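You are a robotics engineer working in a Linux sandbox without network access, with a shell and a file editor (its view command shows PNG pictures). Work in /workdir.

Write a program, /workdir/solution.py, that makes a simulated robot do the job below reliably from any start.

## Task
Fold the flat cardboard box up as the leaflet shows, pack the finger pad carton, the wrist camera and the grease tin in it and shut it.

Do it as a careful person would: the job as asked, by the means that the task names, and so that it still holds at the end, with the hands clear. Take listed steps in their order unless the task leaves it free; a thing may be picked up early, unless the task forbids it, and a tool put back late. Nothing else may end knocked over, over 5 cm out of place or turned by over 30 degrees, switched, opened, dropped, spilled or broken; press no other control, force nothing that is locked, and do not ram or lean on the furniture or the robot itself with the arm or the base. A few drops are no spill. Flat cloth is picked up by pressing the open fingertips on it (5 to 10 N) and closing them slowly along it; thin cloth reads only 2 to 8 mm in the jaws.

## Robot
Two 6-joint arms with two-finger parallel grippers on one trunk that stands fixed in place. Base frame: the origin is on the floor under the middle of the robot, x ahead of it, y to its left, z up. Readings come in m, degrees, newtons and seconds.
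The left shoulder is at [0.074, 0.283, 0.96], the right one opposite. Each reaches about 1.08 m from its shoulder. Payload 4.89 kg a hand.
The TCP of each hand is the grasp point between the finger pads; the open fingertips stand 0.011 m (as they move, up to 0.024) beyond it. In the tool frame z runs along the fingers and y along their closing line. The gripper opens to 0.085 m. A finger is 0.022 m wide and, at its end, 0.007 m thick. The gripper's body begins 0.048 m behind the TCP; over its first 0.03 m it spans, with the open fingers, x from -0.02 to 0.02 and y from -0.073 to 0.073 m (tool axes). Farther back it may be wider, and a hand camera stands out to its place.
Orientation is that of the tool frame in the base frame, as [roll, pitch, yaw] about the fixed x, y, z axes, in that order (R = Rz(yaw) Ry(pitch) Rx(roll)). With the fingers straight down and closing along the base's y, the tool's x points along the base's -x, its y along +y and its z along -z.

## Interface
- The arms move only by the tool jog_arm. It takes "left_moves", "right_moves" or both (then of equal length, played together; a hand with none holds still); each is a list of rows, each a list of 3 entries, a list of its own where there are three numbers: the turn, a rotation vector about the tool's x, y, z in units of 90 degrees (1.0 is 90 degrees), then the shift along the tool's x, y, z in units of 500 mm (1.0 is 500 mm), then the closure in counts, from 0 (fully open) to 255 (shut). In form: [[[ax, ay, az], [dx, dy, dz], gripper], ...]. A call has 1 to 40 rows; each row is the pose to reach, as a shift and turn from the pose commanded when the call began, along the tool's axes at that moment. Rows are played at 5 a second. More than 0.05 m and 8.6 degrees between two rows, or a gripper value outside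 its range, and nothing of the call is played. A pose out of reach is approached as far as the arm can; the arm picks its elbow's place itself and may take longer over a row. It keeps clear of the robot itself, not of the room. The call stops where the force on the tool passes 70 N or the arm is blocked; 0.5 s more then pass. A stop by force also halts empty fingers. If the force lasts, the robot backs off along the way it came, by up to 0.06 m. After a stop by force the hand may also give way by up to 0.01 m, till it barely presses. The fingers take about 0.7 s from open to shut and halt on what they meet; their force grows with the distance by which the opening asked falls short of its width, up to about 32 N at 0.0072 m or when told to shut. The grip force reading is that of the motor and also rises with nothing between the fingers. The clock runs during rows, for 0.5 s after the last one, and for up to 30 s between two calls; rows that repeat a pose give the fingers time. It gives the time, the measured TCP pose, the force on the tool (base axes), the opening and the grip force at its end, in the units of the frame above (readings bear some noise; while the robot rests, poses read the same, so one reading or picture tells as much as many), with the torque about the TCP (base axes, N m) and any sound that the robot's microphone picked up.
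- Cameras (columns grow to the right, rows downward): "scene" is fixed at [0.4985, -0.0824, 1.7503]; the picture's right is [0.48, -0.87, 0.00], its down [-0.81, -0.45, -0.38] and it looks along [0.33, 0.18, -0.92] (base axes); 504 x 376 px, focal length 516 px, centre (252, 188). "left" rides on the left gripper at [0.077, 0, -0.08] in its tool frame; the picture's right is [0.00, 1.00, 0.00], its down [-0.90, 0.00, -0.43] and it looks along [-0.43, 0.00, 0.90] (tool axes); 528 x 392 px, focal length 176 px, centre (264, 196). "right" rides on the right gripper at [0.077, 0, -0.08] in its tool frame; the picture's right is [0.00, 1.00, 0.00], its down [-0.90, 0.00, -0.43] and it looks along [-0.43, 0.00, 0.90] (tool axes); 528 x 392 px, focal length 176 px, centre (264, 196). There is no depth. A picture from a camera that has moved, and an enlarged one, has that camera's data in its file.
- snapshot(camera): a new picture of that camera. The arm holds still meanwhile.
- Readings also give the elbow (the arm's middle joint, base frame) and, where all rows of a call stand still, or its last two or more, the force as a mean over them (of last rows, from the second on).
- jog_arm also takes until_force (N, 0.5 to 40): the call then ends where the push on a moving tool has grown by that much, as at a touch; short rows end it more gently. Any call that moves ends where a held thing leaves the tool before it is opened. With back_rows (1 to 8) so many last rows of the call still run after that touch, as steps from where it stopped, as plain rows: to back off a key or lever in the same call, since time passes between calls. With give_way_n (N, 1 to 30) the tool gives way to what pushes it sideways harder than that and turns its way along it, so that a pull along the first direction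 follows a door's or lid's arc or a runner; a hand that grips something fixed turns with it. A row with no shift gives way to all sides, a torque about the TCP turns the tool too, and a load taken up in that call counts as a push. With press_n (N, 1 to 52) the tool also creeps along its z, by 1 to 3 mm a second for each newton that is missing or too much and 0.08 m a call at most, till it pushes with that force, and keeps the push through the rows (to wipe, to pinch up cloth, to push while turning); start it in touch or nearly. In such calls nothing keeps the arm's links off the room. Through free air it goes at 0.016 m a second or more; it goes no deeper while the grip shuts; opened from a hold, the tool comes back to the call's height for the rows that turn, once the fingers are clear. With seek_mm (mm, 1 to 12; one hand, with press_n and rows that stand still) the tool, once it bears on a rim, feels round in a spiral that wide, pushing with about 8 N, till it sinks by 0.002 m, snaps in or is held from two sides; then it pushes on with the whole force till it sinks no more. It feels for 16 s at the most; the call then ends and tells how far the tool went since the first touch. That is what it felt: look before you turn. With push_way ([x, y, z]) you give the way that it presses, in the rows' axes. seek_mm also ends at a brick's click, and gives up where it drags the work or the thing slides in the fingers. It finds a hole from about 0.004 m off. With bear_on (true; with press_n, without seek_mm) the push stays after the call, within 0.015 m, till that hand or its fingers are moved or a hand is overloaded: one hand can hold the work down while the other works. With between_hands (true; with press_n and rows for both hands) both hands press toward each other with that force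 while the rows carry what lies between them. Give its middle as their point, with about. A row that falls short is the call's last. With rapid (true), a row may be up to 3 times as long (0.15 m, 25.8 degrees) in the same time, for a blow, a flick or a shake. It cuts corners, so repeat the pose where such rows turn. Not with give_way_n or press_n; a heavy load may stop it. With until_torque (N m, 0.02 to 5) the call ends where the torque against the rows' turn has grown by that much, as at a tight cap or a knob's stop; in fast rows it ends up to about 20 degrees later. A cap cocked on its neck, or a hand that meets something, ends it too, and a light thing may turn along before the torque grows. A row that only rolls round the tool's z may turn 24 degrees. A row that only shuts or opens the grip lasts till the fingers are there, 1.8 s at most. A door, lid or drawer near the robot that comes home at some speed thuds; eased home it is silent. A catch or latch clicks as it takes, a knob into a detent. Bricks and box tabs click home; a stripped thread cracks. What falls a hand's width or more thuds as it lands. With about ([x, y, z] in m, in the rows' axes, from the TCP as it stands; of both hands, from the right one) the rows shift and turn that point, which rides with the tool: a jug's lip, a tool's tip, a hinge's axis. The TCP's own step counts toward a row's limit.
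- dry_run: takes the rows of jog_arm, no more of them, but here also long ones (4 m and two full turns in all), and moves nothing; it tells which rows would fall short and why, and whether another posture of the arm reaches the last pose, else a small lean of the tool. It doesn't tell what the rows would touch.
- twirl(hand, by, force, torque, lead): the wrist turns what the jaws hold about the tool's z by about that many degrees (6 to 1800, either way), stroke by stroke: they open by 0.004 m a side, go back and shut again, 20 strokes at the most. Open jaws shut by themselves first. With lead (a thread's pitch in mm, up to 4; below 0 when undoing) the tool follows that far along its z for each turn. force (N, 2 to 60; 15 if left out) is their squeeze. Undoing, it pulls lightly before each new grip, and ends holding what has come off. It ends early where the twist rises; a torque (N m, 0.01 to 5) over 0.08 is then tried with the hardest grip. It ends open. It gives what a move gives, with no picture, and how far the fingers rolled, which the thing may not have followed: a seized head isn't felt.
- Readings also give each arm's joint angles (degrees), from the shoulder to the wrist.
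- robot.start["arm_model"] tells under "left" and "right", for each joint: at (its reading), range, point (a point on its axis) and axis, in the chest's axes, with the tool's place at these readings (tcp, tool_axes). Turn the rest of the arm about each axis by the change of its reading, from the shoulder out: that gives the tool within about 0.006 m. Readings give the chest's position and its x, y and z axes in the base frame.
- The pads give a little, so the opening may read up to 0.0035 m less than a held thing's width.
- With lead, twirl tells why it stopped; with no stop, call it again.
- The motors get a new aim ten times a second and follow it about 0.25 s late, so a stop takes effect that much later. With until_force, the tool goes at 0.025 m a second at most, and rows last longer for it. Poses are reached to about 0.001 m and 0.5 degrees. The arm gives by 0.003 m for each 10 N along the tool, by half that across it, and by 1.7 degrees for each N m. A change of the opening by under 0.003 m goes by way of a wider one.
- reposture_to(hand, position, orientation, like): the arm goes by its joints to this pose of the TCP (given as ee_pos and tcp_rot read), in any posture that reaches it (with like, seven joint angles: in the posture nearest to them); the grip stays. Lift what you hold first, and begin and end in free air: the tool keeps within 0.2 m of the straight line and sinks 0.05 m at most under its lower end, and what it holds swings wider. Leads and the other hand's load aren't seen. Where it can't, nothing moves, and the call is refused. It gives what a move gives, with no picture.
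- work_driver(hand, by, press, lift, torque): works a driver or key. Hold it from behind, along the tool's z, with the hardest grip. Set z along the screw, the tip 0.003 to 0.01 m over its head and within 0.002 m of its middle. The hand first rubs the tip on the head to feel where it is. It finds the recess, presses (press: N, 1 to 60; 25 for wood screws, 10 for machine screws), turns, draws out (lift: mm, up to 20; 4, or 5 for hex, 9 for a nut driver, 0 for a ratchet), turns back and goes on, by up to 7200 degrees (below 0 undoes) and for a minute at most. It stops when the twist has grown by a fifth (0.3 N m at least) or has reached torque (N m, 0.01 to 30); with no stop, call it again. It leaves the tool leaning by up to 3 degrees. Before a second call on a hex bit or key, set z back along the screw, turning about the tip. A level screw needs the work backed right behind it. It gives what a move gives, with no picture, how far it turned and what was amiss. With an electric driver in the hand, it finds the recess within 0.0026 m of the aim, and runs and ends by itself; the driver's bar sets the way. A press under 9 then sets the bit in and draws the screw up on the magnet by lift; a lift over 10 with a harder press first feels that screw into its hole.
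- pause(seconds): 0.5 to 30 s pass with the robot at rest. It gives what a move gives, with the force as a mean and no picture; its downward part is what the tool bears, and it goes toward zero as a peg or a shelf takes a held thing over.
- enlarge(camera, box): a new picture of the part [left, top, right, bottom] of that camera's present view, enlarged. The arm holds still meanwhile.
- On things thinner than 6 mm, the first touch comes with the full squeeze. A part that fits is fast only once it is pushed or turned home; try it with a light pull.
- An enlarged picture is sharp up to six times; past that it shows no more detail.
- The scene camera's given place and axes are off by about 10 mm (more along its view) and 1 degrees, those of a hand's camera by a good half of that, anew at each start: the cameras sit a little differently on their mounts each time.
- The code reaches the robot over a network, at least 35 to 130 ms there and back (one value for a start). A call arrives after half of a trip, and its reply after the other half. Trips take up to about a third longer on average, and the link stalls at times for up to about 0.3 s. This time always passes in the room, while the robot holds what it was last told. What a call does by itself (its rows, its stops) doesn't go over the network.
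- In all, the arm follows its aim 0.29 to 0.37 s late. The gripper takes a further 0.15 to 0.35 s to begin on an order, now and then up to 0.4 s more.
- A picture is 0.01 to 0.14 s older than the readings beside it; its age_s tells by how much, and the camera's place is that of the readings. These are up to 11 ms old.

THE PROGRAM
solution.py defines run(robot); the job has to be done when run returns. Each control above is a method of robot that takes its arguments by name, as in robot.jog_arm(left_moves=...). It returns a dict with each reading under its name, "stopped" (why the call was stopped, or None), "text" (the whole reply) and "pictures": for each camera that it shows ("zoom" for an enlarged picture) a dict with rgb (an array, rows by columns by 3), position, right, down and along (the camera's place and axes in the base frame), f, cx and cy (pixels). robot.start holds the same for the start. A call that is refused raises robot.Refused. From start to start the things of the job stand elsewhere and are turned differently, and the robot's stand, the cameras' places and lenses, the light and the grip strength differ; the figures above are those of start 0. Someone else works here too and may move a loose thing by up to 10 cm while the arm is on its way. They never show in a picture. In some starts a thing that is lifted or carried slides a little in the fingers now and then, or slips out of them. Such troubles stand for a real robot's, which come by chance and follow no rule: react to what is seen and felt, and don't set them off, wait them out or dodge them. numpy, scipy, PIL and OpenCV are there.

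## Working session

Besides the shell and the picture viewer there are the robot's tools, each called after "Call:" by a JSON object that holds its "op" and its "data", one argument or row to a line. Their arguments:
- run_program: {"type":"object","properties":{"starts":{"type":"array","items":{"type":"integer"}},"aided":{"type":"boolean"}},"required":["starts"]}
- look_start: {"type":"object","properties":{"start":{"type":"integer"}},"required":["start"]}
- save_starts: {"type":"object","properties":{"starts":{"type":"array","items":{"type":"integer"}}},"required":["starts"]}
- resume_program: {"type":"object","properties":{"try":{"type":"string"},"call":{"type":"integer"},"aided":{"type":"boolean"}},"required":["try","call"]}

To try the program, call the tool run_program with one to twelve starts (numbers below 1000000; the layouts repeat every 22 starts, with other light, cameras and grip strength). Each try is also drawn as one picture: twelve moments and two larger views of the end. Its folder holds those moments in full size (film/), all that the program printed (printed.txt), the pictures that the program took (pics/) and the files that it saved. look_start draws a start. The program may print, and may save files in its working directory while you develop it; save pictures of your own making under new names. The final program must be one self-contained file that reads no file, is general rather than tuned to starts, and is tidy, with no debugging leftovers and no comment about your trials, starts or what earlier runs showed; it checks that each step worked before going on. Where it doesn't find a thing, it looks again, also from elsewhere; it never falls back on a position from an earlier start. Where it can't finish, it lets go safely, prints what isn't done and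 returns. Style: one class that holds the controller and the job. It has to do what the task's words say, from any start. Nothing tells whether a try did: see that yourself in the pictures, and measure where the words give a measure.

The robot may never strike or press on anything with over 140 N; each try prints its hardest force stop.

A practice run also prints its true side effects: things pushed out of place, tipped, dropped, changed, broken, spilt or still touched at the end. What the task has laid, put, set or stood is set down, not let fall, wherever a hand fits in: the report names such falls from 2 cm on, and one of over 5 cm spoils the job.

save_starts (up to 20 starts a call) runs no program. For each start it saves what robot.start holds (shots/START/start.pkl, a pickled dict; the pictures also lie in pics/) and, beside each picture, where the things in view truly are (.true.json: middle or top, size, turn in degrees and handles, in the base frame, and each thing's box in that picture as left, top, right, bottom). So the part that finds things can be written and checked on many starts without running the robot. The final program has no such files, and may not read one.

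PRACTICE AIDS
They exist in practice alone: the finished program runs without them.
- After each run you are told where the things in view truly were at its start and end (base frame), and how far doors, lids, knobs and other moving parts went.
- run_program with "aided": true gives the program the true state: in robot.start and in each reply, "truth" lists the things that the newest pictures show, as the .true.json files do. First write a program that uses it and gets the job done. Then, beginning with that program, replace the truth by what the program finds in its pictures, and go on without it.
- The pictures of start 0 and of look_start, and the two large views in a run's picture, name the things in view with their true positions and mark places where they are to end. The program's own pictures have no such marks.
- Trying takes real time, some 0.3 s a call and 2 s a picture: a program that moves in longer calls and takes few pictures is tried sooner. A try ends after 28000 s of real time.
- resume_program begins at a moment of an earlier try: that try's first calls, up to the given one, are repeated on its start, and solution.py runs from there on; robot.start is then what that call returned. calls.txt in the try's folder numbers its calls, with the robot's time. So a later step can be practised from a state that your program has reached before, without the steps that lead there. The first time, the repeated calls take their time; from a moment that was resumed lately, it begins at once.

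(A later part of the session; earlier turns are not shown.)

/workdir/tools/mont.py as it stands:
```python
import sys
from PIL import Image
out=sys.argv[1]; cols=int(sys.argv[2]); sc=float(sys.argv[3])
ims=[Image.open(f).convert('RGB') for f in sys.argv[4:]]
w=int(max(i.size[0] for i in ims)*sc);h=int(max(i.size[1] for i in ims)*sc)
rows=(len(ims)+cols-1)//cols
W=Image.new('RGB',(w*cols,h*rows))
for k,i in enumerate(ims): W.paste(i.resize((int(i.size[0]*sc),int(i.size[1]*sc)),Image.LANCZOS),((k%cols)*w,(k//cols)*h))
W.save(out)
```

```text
truly, at the start (base frame, m): flat cardboard box middle [0.593, 0.116, 0.741], turned 25.0 degrees; finger pad carton middle [0.824, -0.17, 0.75], turned 115.0 degrees; flat cardboard box inside top [0.592, 0.118, 0.743], turned 25.0 degrees; wrist camera middle [0.791, 0.135, 0.749], turned -47.0 degrees; grease tin middle [0.745, -0.201, 0.749], turned 66.0 degrees; flat cardboard box right lid wing middle [0.597, 0.365, 0.741], turned to 0.0 degrees (shut 90.0, open 0.0); flat cardboard box right back ear middle [0.653, 0.268, 0.741], turned to 0.0 degrees (shut 90.0, open 0.0); flat cardboard box lid middle [0.5, 0.317, 0.741], turned to 0.0 degrees (shut 90.0, open 0.0); flat cardboard box back wall middle [0.546, 0.219, 0.741], turned to -0.0 degrees (shut 90.0, open 0.0); flat cardboard box right side middle [0.7, 0.166, 0.741], turned to 0.0 degrees (shut 90.0, open 0.0); box leaflet middle [0.941, 0.297, 0.873], turned -32.0 degrees; flat cardboard box lid flap middle [0.457, 0.411, 0.741], turned to 0.0 degrees (shut 90.0, open 0.0); flat cardboard box inner wall middle [0.666, -0.04, 0.741], turned to -0.0 degrees (shut 90.0, open 0.0); flat cardboard box left lid wing middle [0.401, 0.275, 0.741], turned to 0.0 degrees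 (shut 90.0, open 0.0); flat cardboard box left front ear middle [0.533, -0.035, 0.741], turned to -0.0 degrees (shut 90.0, open 0.0); flat cardboard box left back ear middle [0.439, 0.169, 0.741], turned to 0.0 degrees (shut 90.0, open 0.0)
truly, at the end (base frame, m): flat cardboard box left lid wing middle [0.499, 0.035, 0.773], turned to 88.4 degrees (shut 90.0, open 0.0); flat cardboard box wall top middle [0.616, -0.006, 0.795], turned to 89.1 degrees (shut 90.0, open 0.0); flat cardboard box left side middle [0.497, 0.03, 0.768], turned to 89.4 degrees (shut 90.0, open 0.0); flat cardboard box lid middle [0.577, 0.076, 0.793], turned to 93.1 degrees (shut 90.0, open 0.0); flat cardboard box back wall middle [0.542, 0.149, 0.768], turned to 87.6 degrees (shut 90.0, open 0.0); flat cardboard box lid flap middle [0.612, 0.002, 0.77], turned to 86.7 degrees (shut 90.0, open 0.0); flat cardboard box inner wall middle [0.614, -0.002, 0.769], turned to 90.2 degrees (shut 90.0, open 0.0); flat cardboard box front wall middle [0.617, -0.009, 0.768], turned to 89.5 degrees (shut 90.0, open 0.0); flat cardboard box right side middle [0.662, 0.109, 0.768], turned to 89.4 degrees (shut 90.0, open 0.0)
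truly, parts that move: flat cardboard box right lid wing turns from 90 (shut) to 0 (open) degrees: 0 at the start, 0 to 167.8 on the way, 88.5 at the end; flat cardboard box right back ear turns from 90 (shut) to 0 (open) degrees: 0 at the start, -42.1 to 132.4 on the way, 89.5 at the end; flat cardboard box lid turns from 90 (shut) to 0 (open) degrees: 0 at the start, -0.7 to 93.1 on the way, 93.1 at the end; flat cardboard box back wall turns from 90 (shut) to 0 (open) degrees: -0 at the start, -1.8 to 90.5 on the way, 87.6 at the end; flat cardboard box right side turns from 90 (shut) to 0 (open) degrees: 0 at the start, 0 to 151.6 on the way, 89.4 at the end; flat cardboard box lid flap turns from 90 (shut) to 0 (open) degrees: 0 at the start, 0 to 111.8 on the way, 86.7 at the end; flat cardboard box inner wall turns from 90 (shut) to 0 (open) degrees: -0 at the start, -0 to 121.7 on the way, 90.2 at the end; flat cardboard box left lid wing turns from 90 (shut) to 0 (open) degrees: 0 at the start, 0 to 170.7 on the way, 88.4 at the end
folding the far wing: the edge slipped off the finger
The box is folded, packed and shut.

start 434: the program ran to its end; ended at 1005 s after 527 calls; force stops 0; side effects: none; picture: runs/056_start434/film.png
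truly, at the start (base frame, m): flat cardboard box middle [0.697, 0.033, 0.741], turned 58.0 degrees; finger pad carton middle [0.902, -0.166, 0.75], turned -19.0 degrees; flat cardboard box inside top [0.695, 0.034, 0.743], turned 58.0 degrees; wrist camera middle [0.821, -0.265, 0.749], turned -61.0 degrees; grease tin middle [0.695, -0.214, 0.749], turned -88.0 degrees; flat cardboard box right back ear middle [0.664, 0.193, 0.741], turned to 0.0 degrees (shut 90.0, open 0.0); flat cardboard box right lid wing middle [0.563, 0.244, 0.741], turned to 0.0 degrees (shut 90.0, open 0.0); flat cardboard box right side middle [0.759, 0.134, 0.741], turned to 0.0 degrees (shut 90.0, open 0.0); flat cardboard box back wall middle [0.601, 0.093, 0.741], turned to -0.0 degrees (shut 90.0, open 0.0); flat cardboard box lid middle [0.509, 0.15, 0.741], turned to 0.0 degrees (shut 90.0, open 0.0); flat cardboard box left front ear middle [0.73, -0.126, 0.741], turned to -0.0 degrees (shut 90.0, open 0.0); flat cardboard box right front ear middle [0.855, 0.074, 0.741], turned to -0.0 degrees (shut 90.0, open 0.0); flat cardboard box lid flap middle [0.421, 0.205, 0.741], turned to 0.0 degrees (shut 90.0, open 0.0); box leaflet middle [0.984, 0.141, 0.873], turned -62.0 degrees; flat cardboard box left back ear middle [0.539, -0.007, 0.741], turned to 0.0 degrees (shut 90.0, open 0.0); flat cardboard box left lid wing middle [0.449, 0.061, 0.741], turned to 0.0 degrees (shut 90.0, open 0.0)
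truly, at the end (base frame, m): flat cardboard box left lid wing middle [0.588, -0.064, 0.773], turned to 88.4 degrees (shut 90.0, open 0.0); flat cardboard box left side middle [0.589, -0.07, 0.768], turned to 89.3 degrees (shut 90.0, open 0.0); flat cardboard box back wall middle [0.562, 0.055, 0.768], turned to 87.6 degrees (shut 90.0, open 0.0); flat cardboard box lid middle [0.631, 0.012, 0.794], turned to 92.6 degrees (shut 90.0, open 0.0); flat cardboard box wall top middle [0.708, -0.035, 0.795], turned to 89.2 degrees (shut 90.0, open 0.0); flat cardboard box right lid wing middle [0.68, 0.085, 0.773], turned to 88.6 degrees (shut 90.0, open 0.0); flat cardboard box right side middle [0.685, 0.087, 0.768], turned to 89.3 degrees (shut 90.0, open 0.0); flat cardboard box inner wall middle [0.705, -0.033, 0.768], turned to 90.0 degrees (shut 90.0, open 0.0); flat cardboard box front wall middle [0.711, -0.037, 0.768], turned to 89.5 degrees (shut 90.0, open 0.0)
truly, parts that move: flat cardboard box right back ear turns from 90 (shut) to 0 (open) degrees: 0 at the start, -53.8 to 130.7 on the way, 89.5 at the end; flat cardboard box right lid wing turns from 90 (shut) to 0 (open) degrees: 0 at the start, 0 to 172 on the way, 88.6 at the end; flat cardboard box right side turns from 90 (shut) to 0 (open) degrees: 0 at the start, 0 to 154.9 on the way, 89.3 at the end; flat cardboard box back wall turns from 90 (shut) to 0 (open) degrees: -0 at the start, -2.2 to 90.5 on the way, 87.6 at the end; flat cardboard box lid turns from 90 (shut) to 0 (open) degrees: 0 at the start, -0.8 to 92.6 on the way, 92.6 at the end; flat cardboard box left front ear turns from 90 (shut) to 0 (open) degrees: -0 at the start, -53.8 to 135.6 on the way, 89.6 at the end; flat cardboard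 box right front ear turns from 90 (shut) to 0 (open) degrees: -0 at the start, -53.8 to 133.6 on the way, 89.6 at the end; flat cardboard box lid flap turns from 90 (shut) to 0 (open) degrees: 0 at the start, 0 to 109.3 on the way, 87.1 at the end
The box is folded, packed and shut.

start 443: the program ran to its end; ended at 1083 s after 550 calls; force stops 0; side effects: none; picture: runs/056_start443/film.png
truly, at the start (base frame, m): flat cardboard box middle [0.772, 0.081, 0.741], turned 64.0 degrees; finger pad carton middle [0.981, -0.083, 0.75], turned 68.0 degrees; flat cardboard box inside top [0.771, 0.082, 0.743], turned 64.0 degrees; wrist camera middle [0.902, -0.267, 0.749], turned 57.0 degrees; grease tin middle [1.084, -0.147, 0.749], turned 161.0 degrees; flat cardboard box right lid wing middle [0.619, 0.277, 0.741], turned to 0.0 degrees (shut 90.0, open 0.0); flat cardboard box right back ear middle [0.724, 0.237, 0.741], turned to 0.0 degrees (shut 90.0, open 0.0); flat cardboard box lid middle [0.574, 0.179, 0.741], turned to 0.0 degrees (shut 90.0, open 0.0); flat cardboard box back wall middle [0.671, 0.131, 0.741], turned to -0.0 degrees (shut 90.0, open 0.0); flat cardboard box lid flap middle [0.481, 0.225, 0.741], turned to 0.0 degrees (shut 90.0, open 0.0); flat cardboard box right side middle [0.825, 0.187, 0.741], turned to 0.0 degrees (shut 90.0, open 0.0); flat cardboard box left lid wing middle [0.523, 0.084, 0.741], turned to 0.0 degrees (shut 90.0, open 0.0); flat cardboard box left back ear middle [0.619, 0.025, 0.741], turned to 0.0 degrees (shut 90.0, open 0.0); flat cardboard box left side middle [0.72, -0.025, 0.741], turned to 0.0 degrees (shut 90.0, open 0.0); flat cardboard box right front ear middle [0.925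, 0.136, 0.741], turned to -0.0 degrees (shut 90.0, open 0.0); flat cardboard box front wall middle [0.874, 0.03, 0.741], turned to -0.0 degrees (shut 90.0, open 0.0)
truly, at the end (base frame, m): flat cardboard box left lid wing middle [0.621, -0.013, 0.774], turned to 88.4 degrees (shut 90.0, open 0.0); flat cardboard box left side middle [0.622, -0.019, 0.768], turned to 89.3 degrees (shut 90.0, open 0.0); flat cardboard box back wall middle [0.602, 0.106, 0.768], turned to 87.6 degrees (shut 90.0, open 0.0); flat cardboard box lid middle [0.668, 0.061, 0.794], turned to 92.5 degrees (shut 90.0, open 0.0); flat cardboard box wall top middle [0.743, 0.009, 0.795], turned to 88.3 degrees (shut 90.0, open 0.0); flat cardboard box right lid wing middle [0.721, 0.131, 0.774], turned to 88.7 degrees (shut 90.0, open 0.0); flat cardboard box right side middle [0.726, 0.132, 0.768], turned to 89.3 degrees (shut 90.0, open 0.0); flat cardboard box lid flap middle [0.736, 0.014, 0.772], turned to 87.2 degrees (shut 90.0, open 0.0); flat cardboard box inner wall middle [0.74, 0.012, 0.769], turned to 91.0 degrees (shut 90.0, open 0.0); flat cardboard box front wall middle [0.746, 0.008, 0.768], turned to 89.5 degrees (shut 90.0, open 0.0)
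truly, parts that move: flat cardboard box right lid wing turns from 90 (shut) to 0 (open) degrees: 0 at the start, 0 to 171.6 on the way, 88.7 at the end; flat cardboard box right back ear turns from 90 (shut) to 0 (open) degrees: 0 at the start, -42.3 to 132.7 on the way, 89.5 at the end; flat cardboard box lid turns from 90 (shut) to 0 (open) degrees: 0 at the start, -0.8 to 92.5 on the way, 92.5 at the end; flat cardboard box back wall turns from 90 (shut) to 0 (open) degrees: -0 at the start, -1.9 to 90.5 on the way, 87.6 at the end; flat cardboard box lid flap turns from 90 (shut) to 0 (open) degrees: 0 at the start, 0 to 109.2 on the way, 87.2 at the end; flat cardboard box right side turns from 90 (shut) to 0 (open) degrees: 0 at the start, 0 to 151.6 on the way, 89.3 at the end; flat cardboard box left lid wing turns from 90 (shut) to 0 (open) degrees: 0 at the start, 0 to 168.1 on the way, 88.4 at the end; flat cardboard box left back ear turns from 90 (shut) to 0 (open) degrees: 0 at the start, -51.2 to 133.1 on the way, 89.5 at the end
The box is folded, packed and shut.
```

```bash
cd /workdir; cat > /tmp/chk.py <<'E'
import glob, os, cv2, numpy as np
runs = sorted(glob.glob('runs/055_start*')) + sorted(glob.glob('runs/056_start*'))
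def crop(path, c, r=85):
    im = cv2.copyMakeBorder(cv2.imread(path), r, r, r, r, cv2.BORDER_CONSTANT)
    return cv2.resize(im[c[1]:c[1]+2*r, c[0]:c[0]+2*r], (230, 230), interpolation=cv2.INTER_CUBIC)
tiles = []
for run in runs:
    sc = sorted(glob.glob(run + '/pics/*_scene.png'))
    im = cv2.imread(sc[-2]); hsv = cv2.cvtColor(im, cv2.COLOR_BGR2HSV).astype(float)
    m = cv2.GaussianBlur(((im[..., 2].astype(float) - im[..., 1])), (0, 0), 3)
    y, x = np.unravel_index(m.argmax(), m.shape)
    a, b = crop(sc[-2], (x, y)), crop(sc[-1], (x, y))
    cv2.putText(a, run.split('start')[1], (4, 18), 0, 0.6, (255, 255, 255), 2)
    tiles.append(np.hstack([a, b, np.zeros((230, 6, 3), np.uint8)]))
for k in (0, 1):
    t = tiles[12*k:12*k+12]
    cv2.imwrite(f'/tmp/all{k}.png', np.vstack([np.hstack(t[i:i+3]) for i in range(0, 12, 3)]))
E
python3 /tmp/chk.py; s=429; tail -n 85 runs/056_start$s/calls.txt | awk '{printf "%s:%s:%s ", $1,$2,substr($4,1,1)}'; echo; ls runs/056_start$s/pics | grep png | tail -n 28 | tr '\n' ' '; echo; grep -v "^The box is folded" runs/05[56]_start*/printed.txt; md5sum solution.py runs/056_start443/solution.py runs/055_start391/solution.py; grep -nE "truth|open\(|pickle|imwrite|np\.save|np\.load" solution.py; grep -n "^class \|^def run\|print(" solution.py
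```

```text
483:959.1:j 484:961.2:j 485:963.4:j 486:965.4:j 487:967.4:j 488:967.5:s 489:971.0:j 490:975.0:j 491:975.1:s 492:975.2:s 493:975.4:s 494:979.1:j 495:982.7:j 496:988.4:j 497:989.8:j 498:990.7:j 499:990.8:s 500:992.3:j 501:994.9:j 502:997.0:j 503:999.2:j 504:1001.0:j 505:1004.9:j 506:1007.9:j 507:1008.0:s 508:1008.2:s 509:1008.3:s 510:1011.9:j 511:1015.5:j 512:1020.5:j 513:1022.8:j 514:1023.7:j 515:1023.8:s 516:1025.3:j 517:1027.8:j 518:1030.3:j 519:1031.7:j 520:1035.5:j 521:1036.8:j 522:1037.8:j 523:1037.9:s 524:1038.1:s 525:1041.8:j 526:1044.2:j 527:1046.0:j 528:1047.9:j 529:1049.9:j 530:1050.0:s 531:1053.3:j 532:1056.3:j 533:1056.5:s 534:1056.6:s 535:1056.7:s 536:1060.1:j 537:1061.3:j 538:1062.2:j 539:1062.3:s 540:1062.5:s 541:1064.5:j 542:1066.3:j 543:1068.5:j 544:1071.2:j 545:1072.4:j 546:1073.4:j 547:1073.5:s 548:1073.6:s 549:1078.2:j 550:1087.0:j 551:1092.9:j 552:1095.5:j 553:1097.3:j 554:1098.6:j 555:1100.8:j 556:1103.6:j 557:1107.6:j 558:1111.4:j 559:1114.1:j 560:1117.7:j 561:1119.5:j 562:1120.7:j 563:1123.7:j 564:1127.0:j 565:1127.1:s 566:1127.2:s 567:1127.3:s 
505_scene.png 506_left.png 507_right.png 513_right.png 521_left.png 522_right.png 528_right.png 531_scene.png 532_left.png 533_right.png 539_right.png 547_scene.png 548_left.png 549_right.png 555_right.png 563_left.png 564_right.png 570_right.png 573_scene.png 574_left.png 575_right.png 579_left.png 580_right.png 587_left.png 588_right.png 606_scene.png 607_left.png 608_right.png 
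runs/055_start404/printed.txt:packing the wrist camera: the wrist camera is not between the fingers
runs/055_start408/printed.txt:folding the near wing: the edge slipped off the finger
runs/055_start408/printed.txt:packing the grease tin: the grease tin is not between the fingers
runs/055_start409/printed.txt:packing the wrist camera: the wrist camera is not between the fingers
runs/055_start409/printed.txt:packing the wrist camera: the wrist camera met something on its way down
runs/056_start429/printed.txt:packing the grease tin: the grease tin is not between the fingers
runs/056_start433/printed.txt:folding the far wing: the edge slipped off the finger
20dd03728528fbd76c20d9aa233a9acc  solution.py
20dd03728528fbd76c20d9aa233a9acc  runs/056_start443/solution.py
20dd03728528fbd76c20d9aa233a9acc  runs/055_start391/solution.py
473:class BoxPacker:
1746:            print(f'{name}: {error}')
1756:            print('The box is folded, packed and shut.')
1758:            print(f'Stopped: {error}. Not done: ' + ', '.join(step.name for step in undone))
1763:def run(robot):
```

View /tmp/all0.png

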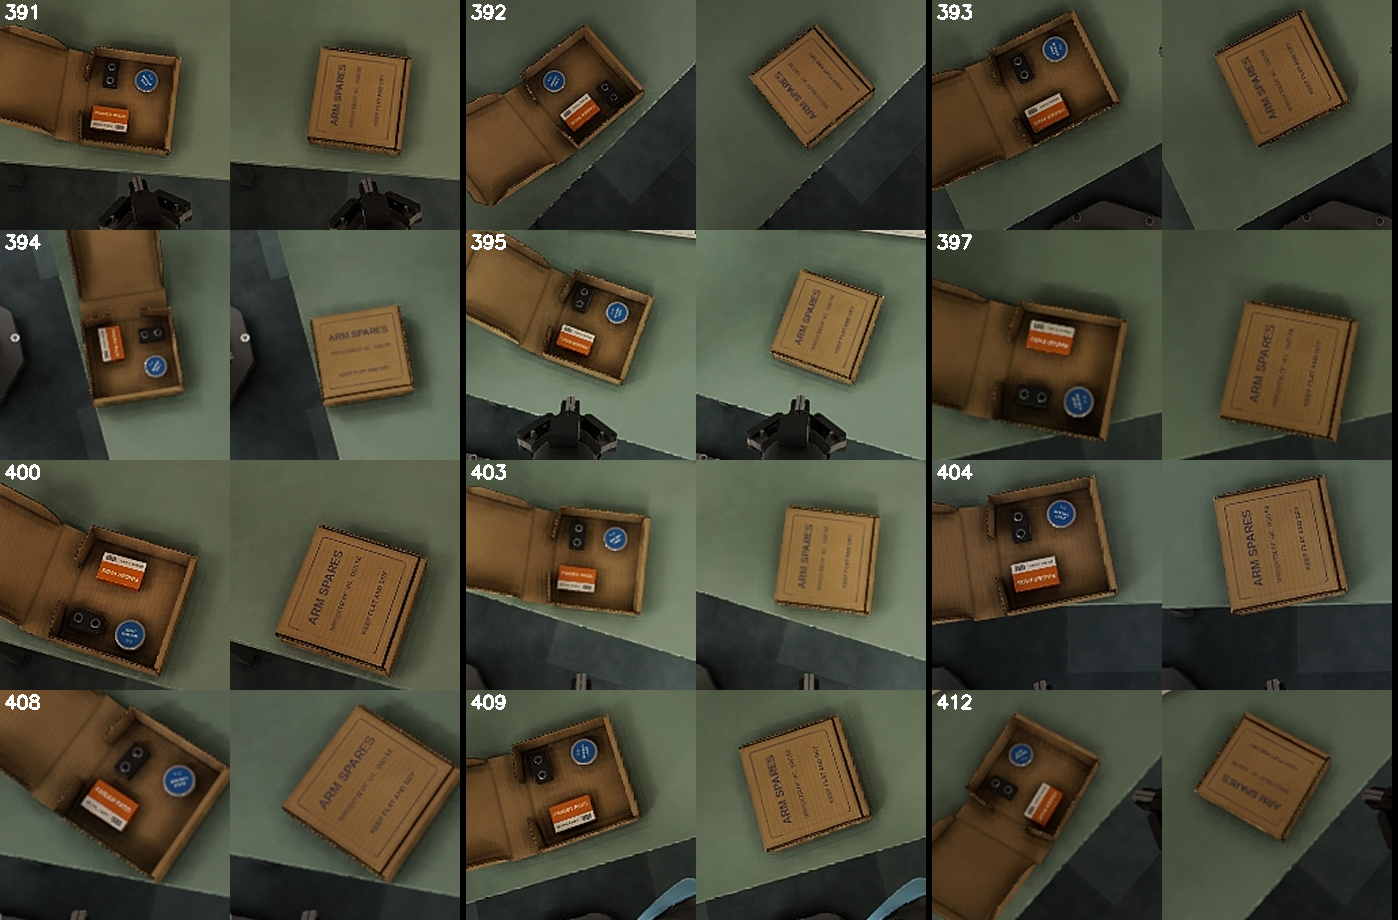

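View /tmp/all1.png

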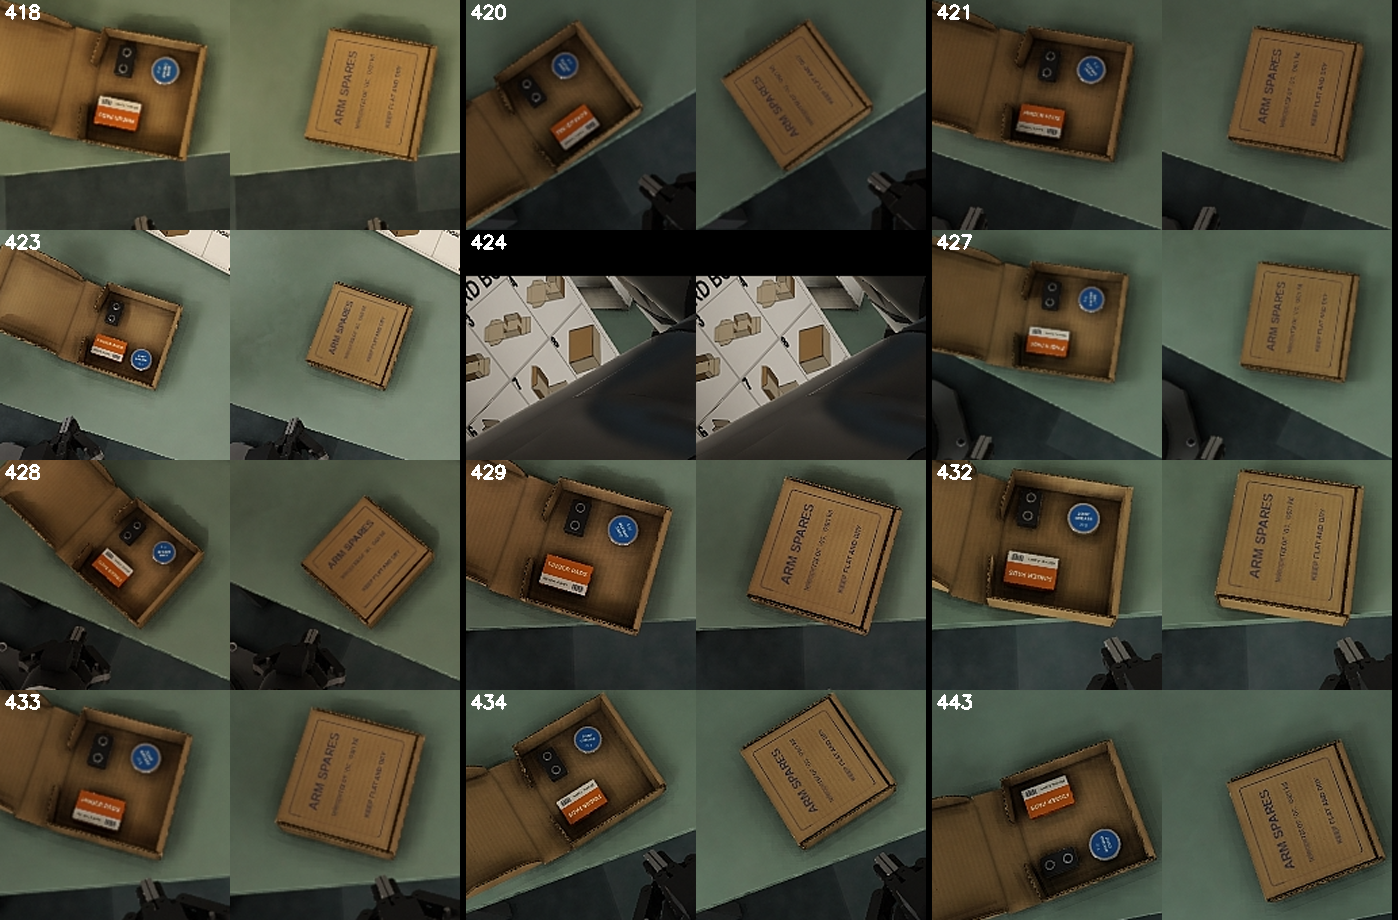

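```bash
cd /workdir; P=runs/056_start424/pics; ls $P | grep png | tail -n 14 | tr '\n' ' '; F=$(ls $P/*.png | tail -n 11); Q=runs/056_start429/pics; python3 tools/mont.py /tmp/m424.png 3 1.0 $(echo "$F" | head -n 1) $(echo "$F" | tail -n 2) $Q/531_scene.png $Q/539_right.png $Q/547_scene.png
```

```text
546_right.png 554_left.png 555_right.png 561_right.png 564_scene.png 565_left.png 566_right.png 570_left.png 571_right.png 578_left.png 579_right.png 597_scene.png 598_left.png 599_right.png 
```

View /tmp/m424.png

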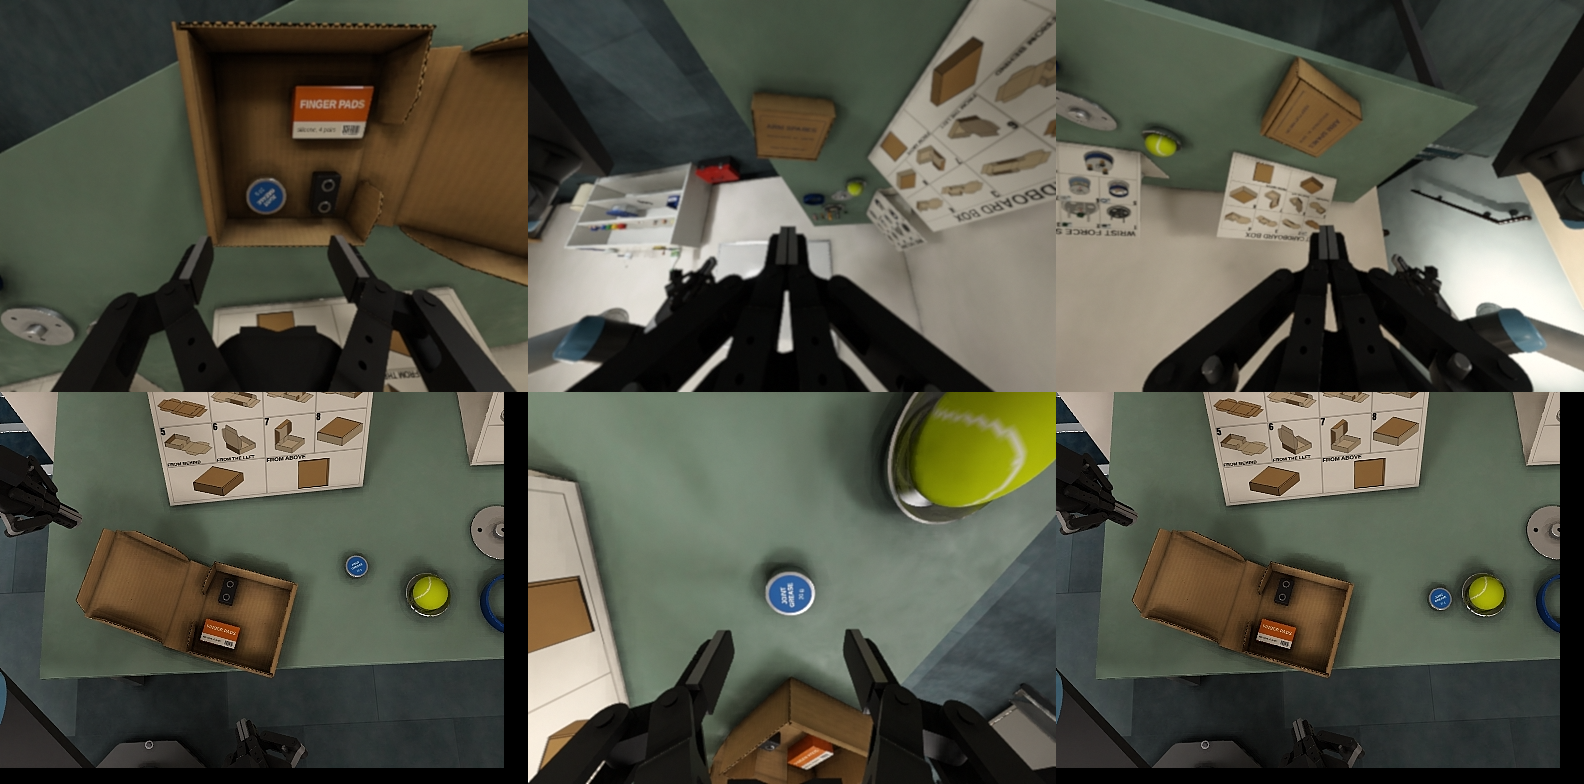

